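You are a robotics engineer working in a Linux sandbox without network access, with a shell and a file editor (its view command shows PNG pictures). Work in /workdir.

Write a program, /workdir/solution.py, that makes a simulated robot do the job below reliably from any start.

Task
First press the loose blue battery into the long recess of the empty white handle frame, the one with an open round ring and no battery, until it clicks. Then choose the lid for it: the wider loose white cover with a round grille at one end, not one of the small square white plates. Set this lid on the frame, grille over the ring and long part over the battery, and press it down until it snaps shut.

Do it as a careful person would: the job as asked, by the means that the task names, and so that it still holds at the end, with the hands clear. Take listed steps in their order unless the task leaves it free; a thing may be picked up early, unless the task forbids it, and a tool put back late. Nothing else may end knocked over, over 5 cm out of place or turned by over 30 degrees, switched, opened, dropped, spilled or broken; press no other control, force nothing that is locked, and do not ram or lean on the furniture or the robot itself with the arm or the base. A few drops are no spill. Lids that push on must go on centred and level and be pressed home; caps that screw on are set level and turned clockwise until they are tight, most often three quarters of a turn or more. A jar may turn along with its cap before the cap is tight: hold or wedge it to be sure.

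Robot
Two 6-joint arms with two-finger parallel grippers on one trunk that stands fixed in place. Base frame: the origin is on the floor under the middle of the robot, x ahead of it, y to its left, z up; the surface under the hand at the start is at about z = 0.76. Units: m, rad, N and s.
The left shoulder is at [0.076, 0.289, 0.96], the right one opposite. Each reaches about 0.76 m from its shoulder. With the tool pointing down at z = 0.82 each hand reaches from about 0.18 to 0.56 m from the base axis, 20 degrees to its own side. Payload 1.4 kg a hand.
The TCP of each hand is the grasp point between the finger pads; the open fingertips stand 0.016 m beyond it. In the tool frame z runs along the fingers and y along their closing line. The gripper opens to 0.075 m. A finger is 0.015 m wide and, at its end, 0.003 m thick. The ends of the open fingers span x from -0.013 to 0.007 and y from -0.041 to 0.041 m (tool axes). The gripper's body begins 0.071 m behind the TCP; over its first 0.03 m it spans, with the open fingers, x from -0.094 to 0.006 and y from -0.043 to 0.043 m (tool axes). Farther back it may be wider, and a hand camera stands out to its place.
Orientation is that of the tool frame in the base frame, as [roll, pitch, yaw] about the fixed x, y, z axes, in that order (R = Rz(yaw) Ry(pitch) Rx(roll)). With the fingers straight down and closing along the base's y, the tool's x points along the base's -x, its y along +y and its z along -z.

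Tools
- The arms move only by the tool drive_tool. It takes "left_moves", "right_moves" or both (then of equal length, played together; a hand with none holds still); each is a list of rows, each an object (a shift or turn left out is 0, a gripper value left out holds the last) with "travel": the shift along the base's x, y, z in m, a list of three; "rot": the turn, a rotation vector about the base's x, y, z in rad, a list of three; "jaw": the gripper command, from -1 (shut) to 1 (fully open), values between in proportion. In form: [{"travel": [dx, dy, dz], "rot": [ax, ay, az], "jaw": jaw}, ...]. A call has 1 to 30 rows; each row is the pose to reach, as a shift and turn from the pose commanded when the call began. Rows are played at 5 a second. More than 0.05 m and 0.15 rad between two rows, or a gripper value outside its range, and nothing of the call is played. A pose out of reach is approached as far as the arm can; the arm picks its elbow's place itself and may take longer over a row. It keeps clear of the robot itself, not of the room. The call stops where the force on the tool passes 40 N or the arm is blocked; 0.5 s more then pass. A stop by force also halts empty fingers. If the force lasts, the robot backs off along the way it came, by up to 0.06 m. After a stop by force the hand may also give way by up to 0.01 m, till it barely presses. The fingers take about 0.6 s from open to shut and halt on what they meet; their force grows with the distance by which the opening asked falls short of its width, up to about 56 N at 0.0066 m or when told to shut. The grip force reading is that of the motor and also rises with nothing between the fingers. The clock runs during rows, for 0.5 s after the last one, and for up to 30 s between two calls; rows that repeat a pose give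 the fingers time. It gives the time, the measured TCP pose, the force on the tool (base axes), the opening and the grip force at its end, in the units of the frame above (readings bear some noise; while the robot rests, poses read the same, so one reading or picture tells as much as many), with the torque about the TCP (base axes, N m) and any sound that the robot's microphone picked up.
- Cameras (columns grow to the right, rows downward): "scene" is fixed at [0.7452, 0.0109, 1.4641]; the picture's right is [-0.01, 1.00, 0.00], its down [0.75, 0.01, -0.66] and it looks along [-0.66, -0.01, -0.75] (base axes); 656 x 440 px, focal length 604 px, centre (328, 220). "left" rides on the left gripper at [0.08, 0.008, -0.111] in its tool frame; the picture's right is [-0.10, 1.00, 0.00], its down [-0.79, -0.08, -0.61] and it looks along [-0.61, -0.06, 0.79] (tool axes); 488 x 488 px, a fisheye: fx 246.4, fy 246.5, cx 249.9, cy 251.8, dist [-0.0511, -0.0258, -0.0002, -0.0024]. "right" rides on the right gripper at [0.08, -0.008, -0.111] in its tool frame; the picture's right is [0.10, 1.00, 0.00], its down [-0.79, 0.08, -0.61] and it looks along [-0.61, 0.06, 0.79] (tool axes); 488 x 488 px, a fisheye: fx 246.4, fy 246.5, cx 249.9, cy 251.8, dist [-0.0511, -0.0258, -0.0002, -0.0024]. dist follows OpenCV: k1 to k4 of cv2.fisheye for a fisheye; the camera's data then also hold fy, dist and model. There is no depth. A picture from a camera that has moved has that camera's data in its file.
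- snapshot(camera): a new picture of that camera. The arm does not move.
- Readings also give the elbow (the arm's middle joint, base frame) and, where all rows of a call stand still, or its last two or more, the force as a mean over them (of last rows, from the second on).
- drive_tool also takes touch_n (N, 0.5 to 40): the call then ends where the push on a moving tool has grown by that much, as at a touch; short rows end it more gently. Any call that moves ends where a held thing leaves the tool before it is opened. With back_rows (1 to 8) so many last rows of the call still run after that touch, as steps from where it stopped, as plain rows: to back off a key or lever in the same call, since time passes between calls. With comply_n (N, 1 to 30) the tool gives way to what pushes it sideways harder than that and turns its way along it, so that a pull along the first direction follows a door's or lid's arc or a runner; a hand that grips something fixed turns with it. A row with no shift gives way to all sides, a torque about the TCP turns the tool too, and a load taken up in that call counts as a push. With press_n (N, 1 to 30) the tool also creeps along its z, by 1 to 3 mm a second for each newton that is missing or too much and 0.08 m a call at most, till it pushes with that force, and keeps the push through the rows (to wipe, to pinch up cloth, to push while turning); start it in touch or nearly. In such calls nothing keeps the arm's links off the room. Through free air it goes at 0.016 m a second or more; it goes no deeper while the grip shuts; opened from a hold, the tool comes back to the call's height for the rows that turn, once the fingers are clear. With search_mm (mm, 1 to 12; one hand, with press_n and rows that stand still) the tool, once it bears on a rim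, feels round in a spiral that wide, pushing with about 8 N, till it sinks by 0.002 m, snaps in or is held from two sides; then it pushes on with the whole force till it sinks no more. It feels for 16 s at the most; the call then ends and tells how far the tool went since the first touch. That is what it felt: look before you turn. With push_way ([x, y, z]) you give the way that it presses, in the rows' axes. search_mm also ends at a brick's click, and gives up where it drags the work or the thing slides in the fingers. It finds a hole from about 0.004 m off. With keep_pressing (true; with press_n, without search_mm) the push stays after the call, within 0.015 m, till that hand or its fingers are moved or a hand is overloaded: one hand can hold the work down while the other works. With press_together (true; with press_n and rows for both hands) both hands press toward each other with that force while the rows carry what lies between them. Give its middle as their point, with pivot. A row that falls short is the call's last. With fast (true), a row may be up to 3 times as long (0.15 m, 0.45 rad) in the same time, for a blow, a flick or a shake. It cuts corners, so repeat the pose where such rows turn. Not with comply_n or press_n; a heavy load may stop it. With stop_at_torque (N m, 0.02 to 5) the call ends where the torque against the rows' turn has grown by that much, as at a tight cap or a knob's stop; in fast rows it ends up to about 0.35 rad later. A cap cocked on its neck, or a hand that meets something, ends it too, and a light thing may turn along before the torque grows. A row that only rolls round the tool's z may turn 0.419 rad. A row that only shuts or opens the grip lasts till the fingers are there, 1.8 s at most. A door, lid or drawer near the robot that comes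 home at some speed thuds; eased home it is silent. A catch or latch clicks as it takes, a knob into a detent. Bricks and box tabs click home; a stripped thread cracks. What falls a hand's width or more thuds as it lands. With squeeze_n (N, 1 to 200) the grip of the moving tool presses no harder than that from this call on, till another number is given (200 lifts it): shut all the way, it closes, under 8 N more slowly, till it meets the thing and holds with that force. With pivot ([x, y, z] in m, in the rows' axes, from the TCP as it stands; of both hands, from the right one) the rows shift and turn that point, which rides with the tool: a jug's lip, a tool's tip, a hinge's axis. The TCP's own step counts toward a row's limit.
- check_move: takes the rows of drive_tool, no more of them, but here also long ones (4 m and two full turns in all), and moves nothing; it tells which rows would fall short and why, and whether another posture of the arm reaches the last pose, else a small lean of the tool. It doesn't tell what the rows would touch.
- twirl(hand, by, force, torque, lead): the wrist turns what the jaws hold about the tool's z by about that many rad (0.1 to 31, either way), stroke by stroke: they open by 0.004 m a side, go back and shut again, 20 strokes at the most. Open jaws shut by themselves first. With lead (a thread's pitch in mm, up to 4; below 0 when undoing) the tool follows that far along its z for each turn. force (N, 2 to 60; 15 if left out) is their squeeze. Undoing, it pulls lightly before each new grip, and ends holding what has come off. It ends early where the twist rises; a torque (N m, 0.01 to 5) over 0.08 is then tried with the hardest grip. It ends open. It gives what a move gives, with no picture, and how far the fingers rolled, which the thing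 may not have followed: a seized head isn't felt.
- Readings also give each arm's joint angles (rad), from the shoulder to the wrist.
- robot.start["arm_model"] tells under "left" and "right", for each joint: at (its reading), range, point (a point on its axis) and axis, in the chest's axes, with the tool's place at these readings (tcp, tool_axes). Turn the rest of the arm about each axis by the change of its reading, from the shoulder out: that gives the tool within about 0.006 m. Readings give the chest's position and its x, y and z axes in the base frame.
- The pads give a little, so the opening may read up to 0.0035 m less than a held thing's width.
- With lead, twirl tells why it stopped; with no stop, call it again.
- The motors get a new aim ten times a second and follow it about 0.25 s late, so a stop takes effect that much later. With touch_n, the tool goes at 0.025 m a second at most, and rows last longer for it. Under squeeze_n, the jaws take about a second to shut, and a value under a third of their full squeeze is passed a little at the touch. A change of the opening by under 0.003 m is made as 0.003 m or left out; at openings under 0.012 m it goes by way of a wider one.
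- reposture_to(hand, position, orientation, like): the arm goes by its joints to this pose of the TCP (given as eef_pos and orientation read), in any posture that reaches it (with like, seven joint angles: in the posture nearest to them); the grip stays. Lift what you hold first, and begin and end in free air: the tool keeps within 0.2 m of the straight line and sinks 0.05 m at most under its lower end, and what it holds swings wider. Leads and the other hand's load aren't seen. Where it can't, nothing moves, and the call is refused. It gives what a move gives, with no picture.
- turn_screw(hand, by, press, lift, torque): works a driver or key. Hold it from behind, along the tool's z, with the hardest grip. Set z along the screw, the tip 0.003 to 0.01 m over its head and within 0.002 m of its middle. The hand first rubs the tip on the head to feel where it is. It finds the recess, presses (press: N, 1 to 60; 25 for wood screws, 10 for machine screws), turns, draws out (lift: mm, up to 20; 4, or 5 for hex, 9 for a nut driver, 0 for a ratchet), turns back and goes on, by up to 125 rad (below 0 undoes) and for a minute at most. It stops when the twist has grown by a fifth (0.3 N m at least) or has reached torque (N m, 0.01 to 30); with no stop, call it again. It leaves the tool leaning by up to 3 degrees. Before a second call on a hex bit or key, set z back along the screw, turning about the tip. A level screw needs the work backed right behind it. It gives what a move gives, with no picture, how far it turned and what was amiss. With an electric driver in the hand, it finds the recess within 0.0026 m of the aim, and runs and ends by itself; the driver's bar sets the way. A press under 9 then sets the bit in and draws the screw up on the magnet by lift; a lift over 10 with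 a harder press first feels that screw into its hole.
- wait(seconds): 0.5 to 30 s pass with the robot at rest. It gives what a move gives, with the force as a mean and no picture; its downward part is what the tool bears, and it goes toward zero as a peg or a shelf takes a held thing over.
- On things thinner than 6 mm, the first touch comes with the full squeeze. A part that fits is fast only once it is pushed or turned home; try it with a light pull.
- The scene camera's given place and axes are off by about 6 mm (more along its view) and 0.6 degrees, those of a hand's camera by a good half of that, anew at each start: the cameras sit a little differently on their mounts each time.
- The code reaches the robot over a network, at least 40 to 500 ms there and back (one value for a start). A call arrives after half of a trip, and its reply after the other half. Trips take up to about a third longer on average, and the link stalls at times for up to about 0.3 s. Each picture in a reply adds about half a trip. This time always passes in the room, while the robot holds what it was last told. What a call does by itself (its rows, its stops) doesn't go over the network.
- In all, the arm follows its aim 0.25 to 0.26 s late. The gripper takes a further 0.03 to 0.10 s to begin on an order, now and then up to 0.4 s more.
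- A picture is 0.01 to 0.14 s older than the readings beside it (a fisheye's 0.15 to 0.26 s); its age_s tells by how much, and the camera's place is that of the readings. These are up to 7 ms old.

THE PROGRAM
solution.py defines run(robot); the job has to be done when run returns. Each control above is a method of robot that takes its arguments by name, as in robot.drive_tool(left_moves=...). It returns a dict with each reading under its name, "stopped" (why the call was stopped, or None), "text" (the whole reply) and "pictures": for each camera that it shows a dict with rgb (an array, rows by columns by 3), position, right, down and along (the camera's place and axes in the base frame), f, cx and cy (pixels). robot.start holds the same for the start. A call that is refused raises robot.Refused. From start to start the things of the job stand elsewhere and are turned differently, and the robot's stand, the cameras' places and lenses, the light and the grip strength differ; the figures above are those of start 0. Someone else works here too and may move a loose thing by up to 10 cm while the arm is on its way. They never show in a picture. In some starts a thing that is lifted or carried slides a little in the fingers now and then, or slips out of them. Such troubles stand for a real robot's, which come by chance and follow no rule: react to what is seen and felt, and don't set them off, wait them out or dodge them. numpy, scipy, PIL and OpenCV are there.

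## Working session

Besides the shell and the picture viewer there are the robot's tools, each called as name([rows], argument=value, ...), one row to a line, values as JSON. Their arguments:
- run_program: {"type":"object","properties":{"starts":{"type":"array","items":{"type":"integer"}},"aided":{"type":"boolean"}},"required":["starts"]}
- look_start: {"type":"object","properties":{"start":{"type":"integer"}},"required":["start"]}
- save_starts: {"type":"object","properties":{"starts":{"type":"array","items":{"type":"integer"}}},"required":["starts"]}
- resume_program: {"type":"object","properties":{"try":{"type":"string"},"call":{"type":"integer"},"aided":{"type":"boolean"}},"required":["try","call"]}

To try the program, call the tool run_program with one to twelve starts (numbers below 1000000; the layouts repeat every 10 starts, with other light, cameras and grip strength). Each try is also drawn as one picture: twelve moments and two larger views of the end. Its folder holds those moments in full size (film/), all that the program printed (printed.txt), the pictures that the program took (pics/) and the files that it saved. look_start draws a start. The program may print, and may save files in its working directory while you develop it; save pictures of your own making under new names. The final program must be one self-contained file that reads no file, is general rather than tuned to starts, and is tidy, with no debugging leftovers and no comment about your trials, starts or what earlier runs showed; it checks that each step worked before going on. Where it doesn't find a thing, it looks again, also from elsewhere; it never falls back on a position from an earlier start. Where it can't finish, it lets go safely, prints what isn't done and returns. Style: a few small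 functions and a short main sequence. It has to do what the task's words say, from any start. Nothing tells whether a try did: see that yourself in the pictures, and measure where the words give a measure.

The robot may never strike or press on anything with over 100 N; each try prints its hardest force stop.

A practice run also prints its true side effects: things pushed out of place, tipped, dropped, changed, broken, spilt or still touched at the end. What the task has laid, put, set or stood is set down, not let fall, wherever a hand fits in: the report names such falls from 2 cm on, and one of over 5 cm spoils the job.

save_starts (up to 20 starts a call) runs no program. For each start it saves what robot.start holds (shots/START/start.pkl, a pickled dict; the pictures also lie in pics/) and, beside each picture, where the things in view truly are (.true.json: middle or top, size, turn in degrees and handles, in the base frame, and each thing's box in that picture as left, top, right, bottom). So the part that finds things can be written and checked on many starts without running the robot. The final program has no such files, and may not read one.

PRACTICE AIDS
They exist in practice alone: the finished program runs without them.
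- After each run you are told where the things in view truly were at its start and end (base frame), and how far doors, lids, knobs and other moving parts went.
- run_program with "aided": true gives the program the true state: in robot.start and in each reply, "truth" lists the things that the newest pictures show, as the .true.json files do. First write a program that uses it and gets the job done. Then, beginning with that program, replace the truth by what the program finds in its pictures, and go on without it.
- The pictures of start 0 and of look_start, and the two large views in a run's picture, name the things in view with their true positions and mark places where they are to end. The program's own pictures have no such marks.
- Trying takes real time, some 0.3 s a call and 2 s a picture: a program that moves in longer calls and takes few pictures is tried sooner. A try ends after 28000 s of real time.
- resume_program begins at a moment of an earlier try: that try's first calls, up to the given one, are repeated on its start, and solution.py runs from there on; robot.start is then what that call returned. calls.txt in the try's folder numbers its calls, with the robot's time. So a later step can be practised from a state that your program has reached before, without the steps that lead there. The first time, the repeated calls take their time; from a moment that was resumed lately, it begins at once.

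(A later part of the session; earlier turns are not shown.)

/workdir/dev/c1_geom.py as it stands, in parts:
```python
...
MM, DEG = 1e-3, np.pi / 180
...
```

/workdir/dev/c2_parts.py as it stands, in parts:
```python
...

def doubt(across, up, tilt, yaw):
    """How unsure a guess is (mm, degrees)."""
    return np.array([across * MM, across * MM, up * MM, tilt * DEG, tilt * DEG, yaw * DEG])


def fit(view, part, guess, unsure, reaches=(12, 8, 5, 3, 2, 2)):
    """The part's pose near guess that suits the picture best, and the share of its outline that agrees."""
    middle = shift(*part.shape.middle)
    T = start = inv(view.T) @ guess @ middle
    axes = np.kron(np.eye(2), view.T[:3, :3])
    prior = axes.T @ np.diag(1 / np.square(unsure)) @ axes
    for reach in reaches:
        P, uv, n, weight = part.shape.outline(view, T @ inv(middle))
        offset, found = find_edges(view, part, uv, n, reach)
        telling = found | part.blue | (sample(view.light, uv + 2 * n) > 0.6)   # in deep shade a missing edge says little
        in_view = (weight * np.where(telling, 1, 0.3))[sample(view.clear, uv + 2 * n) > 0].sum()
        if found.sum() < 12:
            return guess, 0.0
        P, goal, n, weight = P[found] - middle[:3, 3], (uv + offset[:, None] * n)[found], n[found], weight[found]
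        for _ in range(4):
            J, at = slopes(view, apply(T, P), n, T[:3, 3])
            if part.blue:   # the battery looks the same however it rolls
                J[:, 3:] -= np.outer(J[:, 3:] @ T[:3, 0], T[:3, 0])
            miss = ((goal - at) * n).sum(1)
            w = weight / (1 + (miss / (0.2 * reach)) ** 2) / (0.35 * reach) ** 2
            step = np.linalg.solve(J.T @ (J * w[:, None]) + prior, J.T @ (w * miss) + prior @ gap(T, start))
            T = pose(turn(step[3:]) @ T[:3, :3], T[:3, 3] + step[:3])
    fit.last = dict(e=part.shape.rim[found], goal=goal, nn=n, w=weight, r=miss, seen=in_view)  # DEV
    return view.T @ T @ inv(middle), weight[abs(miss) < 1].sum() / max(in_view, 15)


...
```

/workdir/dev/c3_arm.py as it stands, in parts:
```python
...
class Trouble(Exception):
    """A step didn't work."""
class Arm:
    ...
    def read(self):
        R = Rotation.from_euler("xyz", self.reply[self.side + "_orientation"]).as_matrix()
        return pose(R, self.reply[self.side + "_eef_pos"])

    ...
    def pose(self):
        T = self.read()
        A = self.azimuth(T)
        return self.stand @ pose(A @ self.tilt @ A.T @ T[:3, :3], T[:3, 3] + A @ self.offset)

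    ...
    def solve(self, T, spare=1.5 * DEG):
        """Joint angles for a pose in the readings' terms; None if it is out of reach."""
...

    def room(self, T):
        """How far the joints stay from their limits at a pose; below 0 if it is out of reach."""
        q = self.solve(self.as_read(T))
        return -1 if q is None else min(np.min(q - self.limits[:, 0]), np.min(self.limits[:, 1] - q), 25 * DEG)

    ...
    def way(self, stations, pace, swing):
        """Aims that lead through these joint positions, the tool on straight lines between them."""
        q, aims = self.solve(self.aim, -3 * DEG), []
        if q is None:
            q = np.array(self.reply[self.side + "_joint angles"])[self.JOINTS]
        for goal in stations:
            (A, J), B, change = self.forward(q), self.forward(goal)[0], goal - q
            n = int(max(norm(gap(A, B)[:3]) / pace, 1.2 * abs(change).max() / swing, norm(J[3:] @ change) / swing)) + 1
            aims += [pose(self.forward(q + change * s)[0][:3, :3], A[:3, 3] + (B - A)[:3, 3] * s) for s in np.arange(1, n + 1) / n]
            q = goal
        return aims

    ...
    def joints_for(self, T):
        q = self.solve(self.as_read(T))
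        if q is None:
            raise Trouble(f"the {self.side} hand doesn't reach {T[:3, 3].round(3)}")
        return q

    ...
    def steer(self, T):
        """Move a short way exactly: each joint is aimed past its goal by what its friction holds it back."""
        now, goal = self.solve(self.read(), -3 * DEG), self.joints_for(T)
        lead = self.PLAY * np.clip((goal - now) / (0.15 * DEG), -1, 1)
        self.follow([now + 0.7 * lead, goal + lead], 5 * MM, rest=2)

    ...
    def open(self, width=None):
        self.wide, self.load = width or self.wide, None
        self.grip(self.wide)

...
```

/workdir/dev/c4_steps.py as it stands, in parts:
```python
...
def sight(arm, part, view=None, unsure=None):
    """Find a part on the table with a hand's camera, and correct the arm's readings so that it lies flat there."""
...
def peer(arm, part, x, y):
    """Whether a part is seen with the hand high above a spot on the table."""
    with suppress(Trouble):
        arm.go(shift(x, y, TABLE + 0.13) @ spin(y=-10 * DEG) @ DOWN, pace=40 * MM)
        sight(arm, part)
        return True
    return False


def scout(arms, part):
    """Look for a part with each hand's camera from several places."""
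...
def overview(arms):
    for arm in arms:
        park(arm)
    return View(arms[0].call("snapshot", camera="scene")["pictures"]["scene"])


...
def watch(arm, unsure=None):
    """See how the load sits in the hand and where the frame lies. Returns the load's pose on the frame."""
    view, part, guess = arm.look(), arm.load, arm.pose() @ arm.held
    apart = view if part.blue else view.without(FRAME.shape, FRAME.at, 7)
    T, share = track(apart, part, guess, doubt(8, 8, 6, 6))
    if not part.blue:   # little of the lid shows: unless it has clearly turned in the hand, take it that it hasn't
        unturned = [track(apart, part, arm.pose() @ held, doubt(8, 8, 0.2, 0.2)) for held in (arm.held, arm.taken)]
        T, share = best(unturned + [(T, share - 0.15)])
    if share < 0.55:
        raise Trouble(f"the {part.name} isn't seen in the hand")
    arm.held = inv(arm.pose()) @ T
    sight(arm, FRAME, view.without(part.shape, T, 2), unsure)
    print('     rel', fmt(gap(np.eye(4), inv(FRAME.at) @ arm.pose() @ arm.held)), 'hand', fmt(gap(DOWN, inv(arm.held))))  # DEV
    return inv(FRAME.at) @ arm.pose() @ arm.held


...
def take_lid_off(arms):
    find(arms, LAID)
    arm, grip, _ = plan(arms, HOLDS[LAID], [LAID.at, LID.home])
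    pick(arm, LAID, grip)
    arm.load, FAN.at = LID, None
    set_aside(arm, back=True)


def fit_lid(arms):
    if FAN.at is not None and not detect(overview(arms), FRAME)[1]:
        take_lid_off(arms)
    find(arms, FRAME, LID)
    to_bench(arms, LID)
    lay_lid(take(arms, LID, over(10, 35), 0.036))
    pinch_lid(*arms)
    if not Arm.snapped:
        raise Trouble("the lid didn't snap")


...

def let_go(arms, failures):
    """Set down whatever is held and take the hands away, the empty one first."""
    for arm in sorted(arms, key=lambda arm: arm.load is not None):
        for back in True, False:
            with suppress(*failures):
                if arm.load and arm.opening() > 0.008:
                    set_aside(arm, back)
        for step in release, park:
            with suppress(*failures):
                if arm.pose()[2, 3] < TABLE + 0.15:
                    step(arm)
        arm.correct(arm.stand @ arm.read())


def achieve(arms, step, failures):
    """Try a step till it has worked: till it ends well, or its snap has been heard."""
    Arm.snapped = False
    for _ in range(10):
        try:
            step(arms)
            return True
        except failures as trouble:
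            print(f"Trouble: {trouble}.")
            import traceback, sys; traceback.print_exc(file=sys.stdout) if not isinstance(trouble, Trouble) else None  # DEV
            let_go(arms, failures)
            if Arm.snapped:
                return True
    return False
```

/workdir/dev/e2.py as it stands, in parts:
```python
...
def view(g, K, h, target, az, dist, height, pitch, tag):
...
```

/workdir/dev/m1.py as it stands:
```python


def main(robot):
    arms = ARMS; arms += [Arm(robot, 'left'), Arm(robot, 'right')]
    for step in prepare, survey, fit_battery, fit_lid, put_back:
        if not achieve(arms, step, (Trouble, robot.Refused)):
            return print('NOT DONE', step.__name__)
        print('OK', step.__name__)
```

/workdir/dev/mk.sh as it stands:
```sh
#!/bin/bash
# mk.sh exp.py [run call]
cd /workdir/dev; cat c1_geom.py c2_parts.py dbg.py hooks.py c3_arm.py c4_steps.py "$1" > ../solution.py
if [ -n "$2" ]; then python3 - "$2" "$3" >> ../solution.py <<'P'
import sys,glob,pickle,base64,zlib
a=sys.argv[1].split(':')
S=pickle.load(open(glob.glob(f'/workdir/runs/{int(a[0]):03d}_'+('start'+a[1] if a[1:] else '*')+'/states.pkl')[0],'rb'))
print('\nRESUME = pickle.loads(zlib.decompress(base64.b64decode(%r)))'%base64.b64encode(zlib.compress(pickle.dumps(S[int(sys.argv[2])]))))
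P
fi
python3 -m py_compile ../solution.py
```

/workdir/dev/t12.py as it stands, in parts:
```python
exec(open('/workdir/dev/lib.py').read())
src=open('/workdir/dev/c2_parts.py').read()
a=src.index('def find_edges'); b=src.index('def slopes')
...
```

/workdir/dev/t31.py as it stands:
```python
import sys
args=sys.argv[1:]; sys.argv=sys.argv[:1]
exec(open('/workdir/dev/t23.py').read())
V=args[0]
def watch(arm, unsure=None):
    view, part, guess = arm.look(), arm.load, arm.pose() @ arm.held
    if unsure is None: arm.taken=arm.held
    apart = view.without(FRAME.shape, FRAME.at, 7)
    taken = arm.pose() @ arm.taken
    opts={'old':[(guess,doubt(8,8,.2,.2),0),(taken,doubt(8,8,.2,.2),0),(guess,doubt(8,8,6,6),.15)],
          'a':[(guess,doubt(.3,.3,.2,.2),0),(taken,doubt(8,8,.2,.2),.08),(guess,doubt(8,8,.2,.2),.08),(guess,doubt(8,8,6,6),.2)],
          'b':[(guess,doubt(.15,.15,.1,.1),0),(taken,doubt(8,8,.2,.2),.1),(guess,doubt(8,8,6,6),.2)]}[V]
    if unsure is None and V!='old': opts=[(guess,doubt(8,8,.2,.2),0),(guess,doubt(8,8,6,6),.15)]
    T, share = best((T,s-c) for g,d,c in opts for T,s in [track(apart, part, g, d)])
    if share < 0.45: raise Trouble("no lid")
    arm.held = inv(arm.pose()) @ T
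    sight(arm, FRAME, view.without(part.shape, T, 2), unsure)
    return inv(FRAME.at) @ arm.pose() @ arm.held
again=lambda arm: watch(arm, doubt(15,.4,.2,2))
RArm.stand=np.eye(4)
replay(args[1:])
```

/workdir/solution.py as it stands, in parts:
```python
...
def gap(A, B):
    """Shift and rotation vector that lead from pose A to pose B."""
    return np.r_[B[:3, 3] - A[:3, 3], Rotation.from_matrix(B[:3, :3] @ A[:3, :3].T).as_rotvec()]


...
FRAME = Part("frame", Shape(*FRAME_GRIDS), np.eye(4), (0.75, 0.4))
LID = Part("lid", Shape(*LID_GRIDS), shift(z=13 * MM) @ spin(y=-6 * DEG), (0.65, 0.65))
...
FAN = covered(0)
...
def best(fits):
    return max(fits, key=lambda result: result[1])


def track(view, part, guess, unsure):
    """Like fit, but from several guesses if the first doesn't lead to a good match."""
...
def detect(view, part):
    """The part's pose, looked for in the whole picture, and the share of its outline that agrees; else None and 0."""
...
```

View /workdir/pics/m0.png

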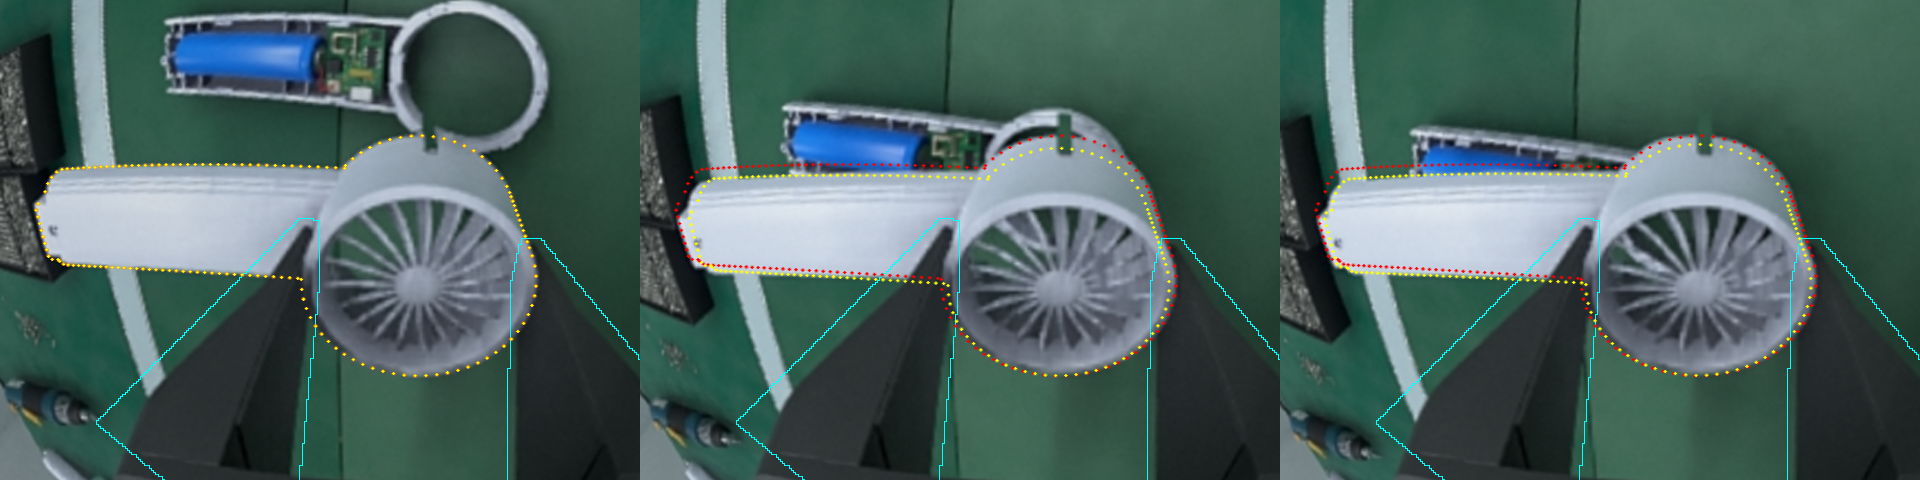

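```bash
cd /workdir; python3 - <<'E'
s=open('dev/c2_parts.py').read()
s=s.replace("    axes = np.kron(np.eye(2), view.T[:3, :3])\n","    axes = np.kron(np.eye(2), start[:3, :3].T)\n")
s=s.replace('''def doubt(across, up, tilt, yaw):
    """How unsure a guess is (mm, degrees)."""
    return np.array([across * MM, across * MM, up * MM, tilt * DEG, tilt * DEG, yaw * DEG])''','''def doubt(across, up, tilt, yaw, roll=None):
    """How unsure a guess is, along and about the part's axes (mm, degrees)."""
    return np.array([across * MM, across * MM, up * MM, (roll or tilt) * DEG, tilt * DEG, yaw * DEG])''')
open('dev/c2_parts.py','w').write(s)
s=open('dev/t31.py').read()
s=s.replace("""}[V]""",""",
 'c':[(guess,doubt(.2,.2,.1,.1),0),(guess,doubt(.7,.7,.2,.2,5),.03),(taken,doubt(8,8,.2,.2),.1),(guess,doubt(8,8,6,6),.2)],
 'd':[(guess,doubt(.7,.7,.2,.2,5),0),(taken,doubt(.7,.7,.2,.2,5),0),(guess,doubt(8,8,6,6),.2)]}[V]""")
s=s.replace("if unsure is None and V!='old'","if unsure is None and V in 'ab'")
open('dev/t31.py','w').write(s)
E
(OMP_NUM_THREADS=1 timeout 570 python3 dev/t31.py c '06[0457]_*' > /tmp/c.txt 2>&1 &
OMP_NUM_THREADS=1 timeout 570 python3 dev/t31.py d '06[0457]_*' > /tmp/d.txt 2>&1; wait); paste <(sed 's/ |.*|/ |/' /tmp/old.txt) <(sed 's/.*|//' /tmp/c.txt)  <(sed 's/.*|//' /tmp/d.txt)
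```

```text
060:18  | -4 -2 -3 y 4 t-0	 -4 -2 -4 y 4 t-0	 -5 -3 -3 y 5 t-5
060:18  | -2 -2 -3 y 3 t-1	 -2 -2 -5 y 3 t 1	 -2 -2 -3 y 3 t-0
060:22  | -3 -3 -4 y-0 t 1	 -2 -3 -3 y 0 t 1	 -2 -3 -3 y 0 t 1
060:23  | -1 -1  1 y-0 t-1	 -1 -0  1 y 0 t-1	 -1 -1  1 y 0 t-1
060:31  | -1  0 -1 y 1 t-0	 -1  0 -1 y 1 t-0	 -1  0 -1 y 1 t-0
060:36  | -2 -7 -5 y-2 t 2	 -1 -3 -1 y-2 t 2	 -1 -4 -3 y-2 t 2
060:36  | -2  1 -2 y 1 t-0	 -2  1 -1 y 1 t-0	 -2  1 -2 y 1 t-0
060:36  | -2 -0 -2 y 2 t-0	 -2  0 -2 y 2 t-0	 -2 -1 -2 y 1 t-0
060:36  | -2 -1 -3 y 1 t-0	 -2 -2 -3 y 1 t-0	 -2 -2 -3 y 1 t-0
060:37  | -2 -0 -1 y 1 t-0	 -2  0 -1 y 1 t-0	 -2 -0 -1 y 1 t-0
060:39  | -1 -3 -3 y-0 t 1	 -1 -3 -3 y-0 t 1	 -1 -3 -3 y-0 t 1
/060:4  | -0 -1 -3 y 2 t 1the frame isn't seen	 -1 -1 -3 y 2 t 1the frame isn't seen	 -0 -1 -2 y 2 t 1the frame isn't seen
/060:4  | -1 -2 -4 y 1 t 1	 -1 -3 -4 y 1 t 1	 -1 -2 -4 y 1 t 1
064:40  | -1 -0  1 y 0 t-0	 -1 -1 -0 y 0 t-0	 -1 -1  0 y 0 t-0
064:40  | -2 -0  3 y-1 t-1	 -3  1  2 y-1 t-1	 -2  0  2 y-1 t-1
064:41  | -3 -1 -2 y 1 t-0	 -3 -1 -2 y 1 t-0	 -3 -1 -2 y 1 t-0
064:43  | -1 -1 -0 y 0 t-0	 -1 -2 -0 y 0 t-0	 -0 -1  0 y 0 t-0
064:44  | -2 -0 -1 y 2 t-0	 -2 -2 -4 y 3 t-2	 -3 -2 -3 y 3 t-2
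064:45  | -2 -1  0 y 1 t-0	 -2 -1 -0 y 1 t-0	 -2 -0  0 y 1 t-0
064:46  | -1 -1 -2 y-0 t-0	 -1 -2 -2 y-0 t-0	 -1 -2 -2 y-0 t-0
064:47  | -2 -0 -2 y 1 t 1	 -2 -1 -2 y 1 t 1	 -2 -1 -2 y 1 t 1
065:41  | -2 -1 -2 y 1 t-0	 -2 -1 -2 y 1 t-0	 -2 -1 -2 y 1 t-0
065:48  |  4  3  1 y 3 t 0	  4  3  2 y 3 t 0	  4  3  1 y 2 t 0
065:48  |  3  3  1 y 3 t 1	  4  4  2 y 4 t 1	  3  3  1 y 4 t 1
065:49  | -2 -1 -1 y 1 t-0	 -2 -1 -1 y 1 t-0	 -2 -1 -1 y 1 t-0
065:50  | -1 -1 -1 y 1 t-0	 -2 -2 -2 y 1 t-0	 -2 -1 -2 y 1 t-0
065:51  | -2  0 -1 y 1 t-0	 -2 -0 -2 y 1 t-0	 -2  0 -2 y 1 t-0
065:51  | -2 -1 -1 y-0 t-0	 -2 -1 -1 y 0 t-0	 -2 -1 -2 y 0 t-0
067:42  | -2 -2 -3 y 1 t 0	 -2 -2 -2 y 1 t 0	 -2 -2 -3 y 1 t 0
067:48  | -1 -0 -2 y 1 t-0	 -2  1 -1 y 1 t-0	 -1 -0 -1 y 1 t-0
067:52  | -1 -2 -2 y 0 t-0	 -1 -2 -2 y 0 t-0	 -2 -2 -2 y 0 t-0
067:53  | -3 -6 -6 y-1 t 0	 -3 -8 -8 y-1 t 0	 -0 -2 -3 y-1 t 2
067:53  | -2 -3 -2 y 0 t-1	 -1 -2 -1 y 0 t-1	 -2 -2 -1 y 0 t-1
067:54  | -0  1 -0 y 1 t 1	 -1 -1 -1 y 1 t 1	 -0 -0 -1 y 1 t 1
067:54  | -4  3 -1 y-0 t-0	 -4  3 -2 y-0 t-0	 -3  3 -1 y-1 t-0
067:55  | -1 -1 -2 y 1 t 0	 -1 -0 -2 y 1 t 0	 -2 -0 -2 y 1 t 0
last: mean [-1.4 -0.9 -1.6  0.8 -0.1] sd [1.4 2.  1.7 1.2 0.6] max [3.6 7.1 5.5 3.5 1.6]	last: mean [-1.5 -0.9 -1.7  0.9 -0. ] sd [1.6 2.  1.8 1.2 0.8] max [4.3 8.  7.7 3.6 2.2]	last: mean [-1.4 -0.8 -1.5  0.9 -0.2] sd [1.4 1.6 1.5 1.3 1.1] max [4.8 3.9 3.7 4.8 4.7]
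```

```bash
cd /workdir; python3 - <<'E'
s=open('dev/c4_steps.py').read()
old=s[s.index("    if not part.blue:   # little of the lid"):s.index("        raise Trouble(f\"the {part.name} isn't seen in the hand\")")]
new='''    if not part.blue:   # little of the lid shows: unless it has clearly slid, take it that it has only rolled on the pads
        rolled = [track(apart, part, arm.pose() @ held, doubt(0.7, 0.7, 0.2, 0.2, roll=5)) for held in (arm.held, arm.taken)]
        T, share = best(rolled + [(T, share - 0.2)])
    if share < 0.5:
'''
s=s.replace(old,new)
s=s.replace('''            sight(arm, part)
            if norm(gap(expected''','''            try:
                sight(arm, part)
            except Trouble:
                if height > 0:   # at the last stage the fingers may hide too much of it
                    raise
            if norm(gap(expected''')
s=s.replace("if FAN.at is not None and not detect(overview(arms), FRAME)[1]:","if LID.home is not None and not detect(overview(arms), FRAME)[1]:")
s=s.replace("    arm.load, FAN.at = LID, None\n","    arm.load = LID\n")
s=s.replace("def let_go(arms, failures):","def let_go(arms):").replace("suppress(*failures)","suppress(Exception)").replace("def achieve(arms, step, failures):","def achieve(arms, step):").replace("except failures as trouble","except Exception as trouble").replace("let_go(arms, failures)","let_go(arms)")
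open('dev/c4_steps.py','w').write(s)
s=open('dev/c3_arm.py').read()
s=s.replace('''        q, aims = self.solve(self.aim, -3 * DEG), []
        if q is None:
            q = np.array(self.reply[self.side + "_joint angles"])[self.JOINTS]
''','''        q, aims = self.joints_near(self.aim), []
''')
s=s.replace('''    def room(self, T):''','''    def joints_near(self, T):
        """Joint angles for a pose, in the readings' terms, at or next to the present one."""
        q = self.solve(T, -3 * DEG)
        return np.array(self.reply[self.side + "_joint angles"])[self.JOINTS] if q is None else q

    def room(self, T):''')
s=s.replace("now, goal = self.solve(self.read(), -3 * DEG), self.joints_for(T)","now, goal = self.joints_near(self.read()), self.joints_for(T)")
open('dev/c3_arm.py','w').write(s)
s=open('dev/m1.py').read().replace("achieve(arms, step, (Trouble, robot.Refused))","achieve(arms, step)"); open('dev/m1.py','w').write(s)
E
bash dev/mk.sh m1.py; grep -n "failures" solution.py
```

```text
(no output)
```

run_program(starts=[56,57,58,59,60,61], aided=true)

```text
start 56: the program ran to its end; ended at 231 s after 136 calls; force stops 0; side effects: none; picture: runs/068_start56/film.png
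truly, at the start (base frame, m): handle frame middle [0.339, -0.023, 0.771], turned -20.0 degrees; battery cell middle [0.385, 0.12, 0.769], turned 90.0 degrees; rear shell middle [0.437, -0.25, 0.779], turned 90.0 degrees; screw tray middle [0.669, -0.022, 0.773], turned 94.0 degrees; screw tray middle [0.688, 0.065, 0.773], turned 96.0 degrees; vane wheel middle [0.488, 0.42, 0.783], turned to 0.0 degrees (shut 0.0, open 360.0)
truly, at the end (base frame, m): handle frame middle [0.341, -0.025, 0.771], turned -20.0 degrees; cell charger plug middle [0.488, 0.61, 0.83], turned 90.0 degrees; air speed tester middle [0.547, 0.458, 0.778], turned 90.0 degrees; motor lead middle [0.605, -0.442, 0.775]; rear shell middle [0.341, -0.024, 0.784], turned -21.0 degrees; fan rotor middle [0.638, -0.472, 0.793], turned to 0.0 degrees (shut 0.0, open 360.0); cell charger cord middle [0.534, 0.65, 0.769]; motor housing middle [0.638, -0.472, 0.773], turned -135.0 degrees; driver bit middle [0.673, 0.265, 0.778], turned to 0.0 degrees (shut 0.0, open 360.0)
truly, parts that move: vane wheel turns from 0 (shut) to 360 (open) degrees: 0 at the start, 0 to 0 on the way, 0 at the end; fan rotor turns from 0 (shut) to 360 (open) degrees: 0 at the start, 0 to 0 on the way, 0 at the end; driver bit turns from 0 (shut) to 360 (open) degrees: 0 at the start, 0 to 0 on the way, 0 at the end; fan button slides from 0 (shut) to 1 (open) mm: -0 at the start, -0 to -0 on the way, -0 at the end; fan rotor turns from 0 (shut) to 360 (open) degrees: 0 at the start, 0 to 0 on the way, 0 at the end; fan rotor turns from 0 (shut) to 360 (open) degrees: 0 at the start, 0 to 0 on the way, 0 at the end
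OK prepare
OK survey
OK fit_battery
OK fit_lid
OK put_back

start 57: the program ran to its end; ended at 407 s after 216 calls; force stops 0; side effects: none; picture: runs/068_start57/film.png
truly, at the start (base frame, m): handle frame middle [0.261, -0.029, 0.771], turned -165.0 degrees; rear shell middle [0.387, -0.25, 0.779], turned 90.0 degrees; battery cell middle [0.335, 0.12, 0.769], turned 90.0 degrees; screw tray middle [0.619, -0.022, 0.773], turned 94.0 degrees; fan rotor middle [0.588, -0.472, 0.793], turned to 0.0 degrees (shut 0.0, open 360.0); motor housing middle [0.588, -0.472, 0.773], turned -135.0 degrees; vane wheel middle [0.438, 0.42, 0.783], turned to 0.0 degrees (shut 0.0, open 360.0); fan rotor middle [0.745, -0.173, 0.793], turned to 0.0 degrees (shut 0.0, open 360.0); screw tray middle [0.638, 0.065, 0.773], turned 96.0 degrees
truly, at the end (base frame, m): handle frame middle [0.259, -0.022, 0.771], turned -163.0 degrees; air speed tester middle [0.497, 0.458, 0.778], turned 90.0 degrees; motor plug middle [0.535, -0.429, 0.763], turned -130.0 degrees; cell charger plug middle [0.438, 0.61, 0.83], turned 90.0 degrees; motor lead middle [0.555, -0.442, 0.775]; rear shell middle [0.26, -0.023, 0.784], turned -163.0 degrees; fan rotor middle [0.588, -0.472, 0.793], turned to 0.0 degrees (shut 0.0, open 360.0); fan button middle [0.247, -0.041, 0.769], slid to -0.0 (shut 0.0, open 0.001); motor housing middle [0.588, -0.472, 0.773], turned -135.0 degrees; driver bit middle [0.623, 0.265, 0.778], turned to 0.0 degrees (shut 0.0, open 360.0); cell charger cord middle [0.484, 0.65, 0.769]
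truly, parts that move: fan rotor turns from 0 (shut) to 360 (open) degrees: 0 at the start, 0 to 0 on the way, 0 at the end; vane wheel turns from 0 (shut) to 360 (open) degrees: 0 at the start, 0 to 0 on the way, 0 at the end; fan rotor turns from 0 (shut) to 360 (open) degrees: 0 at the start, 0 to 0 on the way, 0 at the end; driver bit turns from 0 (shut) to 360 (open) degrees: 0 at the start, 0 to 0 on the way, 0 at the end; fan rotor turns from 0 (shut) to 360 (open) degrees: 0 at the start, 0 to 0 on the way, 0 at the end; fan button slides from 0 (shut) to 1 (open) mm: -0 at the start, -0 to -0 on the way, -0 at the end; driver lever turns from 0 (shut) to 7 (open) degrees: -0 at the start, -0 to -0 on the way, -0 at the end
OK prepare
OK survey
OK fit_battery
Trouble: the left hand doesn't reach [0.406 0.009 0.844].
Trouble: the fingers didn't close on the lid on the frame.
OK fit_lid
OK put_back

start 58: the program ran to its end; ended at 378 s after 195 calls; force stops 0; side effects: none; picture: runs/068_start58/film.png
truly, at the start (base frame, m): handle frame middle [0.363, 0.073, 0.771], turned 64.0 degrees; battery cell middle [0.385, 0.22, 0.769], turned 90.0 degrees; rear shell middle [0.437, -0.15, 0.779], turned 90.0 degrees; screw tray middle [0.669, 0.078, 0.773], turned 94.0 degrees; screw tray middle [0.688, 0.165, 0.773], turned 96.0 degrees; vane wheel middle [0.488, 0.52, 0.783], turned to 0.0 degrees (shut 0.0, open 360.0)
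truly, at the end (base frame, m): handle frame middle [0.366, 0.071, 0.771], turned 63.0 degrees; rear shell middle [0.365, 0.072, 0.784], turned 63.0 degrees; air speed tester middle [0.547, 0.558, 0.778], turned 90.0 degrees; fan rotor middle [0.638, -0.372, 0.793], turned to 0.0 degrees (shut 0.0, open 360.0); motor housing middle [0.638, -0.372, 0.773], turned -135.0 degrees; cell charger plug middle [0.488, 0.71, 0.83], turned 90.0 degrees; driver bit middle [0.673, 0.365, 0.778], turned to 0.0 degrees (shut 0.0, open 360.0)
truly, parts that move: vane wheel turns from 0 (shut) to 360 (open) degrees: 0 at the start, 0 to 0 on the way, 0 at the end; fan rotor turns from 0 (shut) to 360 (open) degrees: 0 at the start, 0 to 0 on the way, 0 at the end; fan rotor turns from 0 (shut) to 360 (open) degrees: 0 at the start, 0 to 0 on the way, 0 at the end; fan rotor turns from 0 (shut) to 360 (open) degrees: 0 at the start, 0 to 0 on the way, 0 at the end; driver bit turns from 0 (shut) to 360 (open) degrees: 0 at the start, 0 to 0 on the way, 0 at the end; fan button slides from 0 (shut) to 1 (open) mm: -0 at the start, -0 to -0 on the way, -0 at the end; driver lever turns from 0 (shut) to 7 (open) degrees: -0 at the start, -0 to -0 on the way, -0 at the end
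OK prepare
OK survey
OK fit_battery
Trouble: the lid isn't seen on the frame.
OK fit_lid
OK put_back

start 59: the program ran to its end; ended at 254 s after 139 calls; force stops 0; side effects: none; picture: runs/068_start59/film.png
truly, at the start (base frame, m): handle frame middle [0.328, -0.012, 0.771], turned 27.0 degrees; rear shell middle [0.387, -0.2, 0.779], turned 90.0 degrees; battery cell middle [0.335, 0.17, 0.769], turned 90.0 degrees; screw tray middle [0.619, 0.028, 0.773], turned 94.0 degrees; fan rotor middle [0.588, -0.422, 0.793], turned to 0.0 degrees (shut 0.0, open 360.0); motor housing middle [0.588, -0.422, 0.773], turned -135.0 degrees
truly, at the end (base frame, m): handle frame middle [0.329, -0.015, 0.771], turned 27.0 degrees; motor plug middle [0.535, -0.379, 0.763], turned -130.0 degrees; air speed tester middle [0.497, 0.508, 0.778], turned 90.0 degrees; motor lead middle [0.555, -0.392, 0.775]; fan rotor middle [0.588, -0.422, 0.793], turned to 0.0 degrees (shut 0.0, open 360.0); motor housing middle [0.588, -0.422, 0.773], turned -135.0 degrees; rear shell middle [0.329, -0.014, 0.784], turned 27.0 degrees; driver bit middle [0.623, 0.315, 0.778], turned to 0.0 degrees (shut 0.0, open 360.0); cell charger cord middle [0.484, 0.7, 0.769]
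truly, parts that move: fan rotor turns from 0 (shut) to 360 (open) degrees: 0 at the start, 0 to 0 on the way, 0 at the end; vane wheel turns from 0 (shut) to 360 (open) degrees: 0 at the start, 0 to 0 on the way, 0 at the end; driver bit turns from 0 (shut) to 360 (open) degrees: 0 at the start, 0 to 0 on the way, 0 at the end; fan rotor turns from 0 (shut) to 360 (open) degrees: 0 at the start, 0 to 0 on the way, 0 at the end; fan rotor turns from 0 (shut) to 360 (open) degrees: 0 at the start, 0 to 0 on the way, 0 at the end; fan button slides from 0 (shut) to 1 (open) mm: -0 at the start, -0 to -0 on the way, -0 at the end; driver lever turns from 0 (shut) to 7 (open) degrees: -0 at the start, -0 to -0 on the way, -0 at the end
OK prepare
OK survey
OK fit_battery
OK fit_lid
OK put_back

start 60: the program ran to its end; ended at 913 s after 475 calls; force stops 0; side effects: none; picture: runs/068_start60/film.png
truly, at the start (base frame, m): handle frame middle [0.338, -0.043, 0.771], turned -103.0 degrees; rear shell middle [0.387, -0.2, 0.779], turned 90.0 degrees; battery cell middle [0.335, 0.17, 0.769], turned 90.0 degrees; screw tray middle [0.619, 0.028, 0.773], turned 94.0 degrees; screw tray middle [0.638, 0.115, 0.773], turned 96.0 degrees
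truly, at the end (base frame, m): handle frame middle [0.346, -0.034, 0.771], turned -105.0 degrees; motor plug middle [0.535, -0.379, 0.763], turned -130.0 degrees; motor lead middle [0.555, -0.392, 0.775]; air speed tester middle [0.497, 0.508, 0.778], turned 90.0 degrees; fan rotor middle [0.588, -0.422, 0.793], turned to 0.0 degrees (shut 0.0, open 360.0); fan button middle [0.355, -0.054, 0.769], slid to -0.0 (shut 0.0, open 0.001); rear shell middle [0.347, -0.034, 0.784], turned -105.0 degrees; motor housing middle [0.588, -0.422, 0.773], turned -135.0 degrees; driver bit middle [0.623, 0.315, 0.778], turned to 0.0 degrees (shut 0.0, open 360.0); cooling plate lead middle [0.637, -0.43, 0.764]; cooling plate middle [0.669, -0.451, 0.762], turned 82.0 degrees; cell charger cord middle [0.484, 0.7, 0.769]
truly, parts that move: vane wheel turns from 0 (shut) to 360 (open) degrees: 0 at the start, 0 to 0 on the way, 0 at the end; fan rotor turns from 0 (shut) to 360 (open) degrees: 0 at the start, 0 to 0 on the way, 0 at the end; driver bit turns from 0 (shut) to 360 (open) degrees: 0 at the start, 0 to 0 on the way, 0 at the end; fan rotor turns from 0 (shut) to 360 (open) degrees: 0 at the start, 0 to 0 on the way, 0 at the end; fan rotor turns from 0 (shut) to 360 (open) degrees: 0 at the start, 0 to 0 on the way, 0 at the end; driver lever turns from 0 (shut) to 7 (open) degrees: -0 at the start, -0 to -0 on the way, -0 at the end; fan button slides from 0 (shut) to 1 (open) mm: -0 at the start, -0 to -0 on the way, -0 at the end
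OK prepare
OK survey
Trouble: the battery didn't click.
Trouble: the frame isn't seen.
Trouble: what the left hand sees doesn't fit its readings.
Trouble: the fingers didn't close on the battery.
Trouble: the hand didn't get to the battery.
Trouble: the left arm was stopped: stopped in row 12 (left hand): the held thing left the tool; the commanded pose is now the measured one.
Trouble: the left arm was stopped: stopped in row 4 (left hand): the held thing left the tool; the commanded pose is now the measured one.
Trouble: the frame isn't seen.
OK fit_battery
OK fit_lid
OK put_back

start 61: the program ran to its end; ended at 705 s after 384 calls; force stops 0; side effects: none; picture: runs/068_start61/film.png
truly, at the start (base frame, m): handle frame middle [0.275, 0.013, 0.771], turned -50.0 degrees; rear shell middle [0.437, -0.2, 0.779], turned 90.0 degrees; battery cell middle [0.385, 0.17, 0.769], turned 90.0 degrees; screw tray middle [0.669, 0.028, 0.773], turned 94.0 degrees; fan rotor middle [0.638, -0.422, 0.793], turned to 0.0 degrees (shut 0.0, open 360.0); screw tray middle [0.688, 0.115, 0.773], turned 96.0 degrees; motor housing middle [0.638, -0.422, 0.773], turned -135.0 degrees; vane wheel middle [0.488, 0.47, 0.783], turned to 0.0 degrees (shut 0.0, open 360.0); driver bit middle [0.673, 0.315, 0.778], turned to 0.0 degrees (shut 0.0, open 360.0)
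truly, at the end (base frame, m): handle frame middle [0.389, -0.065, 0.771], turned 87.0 degrees; battery cell middle [0.388, 0.169, 0.769], turned 90.0 degrees; rear shell middle [0.437, -0.2, 0.779], turned 90.0 degrees; fan button middle [0.376, -0.047, 0.768], slid to -0.0 (shut 0.0, open 0.001); fan rotor middle [0.638, -0.422, 0.793], turned to 0.0 degrees (shut 0.0, open 360.0); motor housing middle [0.638, -0.422, 0.773], turned -135.0 degrees; air speed tester middle [0.547, 0.508, 0.778], turned 90.0 degrees; screw tray middle [0.688, 0.115, 0.773], turned 96.0 degrees
truly, parts that move: fan rotor turns from 0 (shut) to 360 (open) degrees: 0 at the start, 0 to 0 on the way, 0 at the end; vane wheel turns from 0 (shut) to 360 (open) degrees: 0 at the start, 0 to 0 on the way, 0 at the end; driver bit turns from 0 (shut) to 360 (open) degrees: 0 at the start, 0 to 0 on the way, 0 at the end; fan button slides from 0 (shut) to 1 (open) mm: -0 at the start, -0 to -0 on the way, -0 at the end; fan rotor turns from 0 (shut) to 360 (open) degrees: 0 at the start, 0 to 0 on the way, 0 at the end; fan rotor turns from 0 (shut) to 360 (open) degrees: 0 at the start, 0 to 0 on the way, 0 at the end
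rouble: the left hand doesn't reach [0.412 0.016 0.82 ].
Trouble: the left hand doesn't reach [0.409 0.016 0.819].
Trouble: the left hand doesn't reach [0.409 0.016 0.82 ].
Trouble: the left hand doesn't reach [0.408 0.017 0.821].
Trouble: the left hand doesn't reach [0.409 0.016 0.819].
Trouble: the left hand doesn't reach [0.41  0.017 0.819].
Trouble: the left hand doesn't reach [0.409 0.016 0.82 ].
Trouble: the left hand doesn't reach [0.41  0.017 0.82 ].
Trouble: the left hand doesn't reach [0.408 0.016 0.819].
Trouble: the left hand doesn't reach [0.409 0.018 0.82 ].
NOT DONE fit_battery
```

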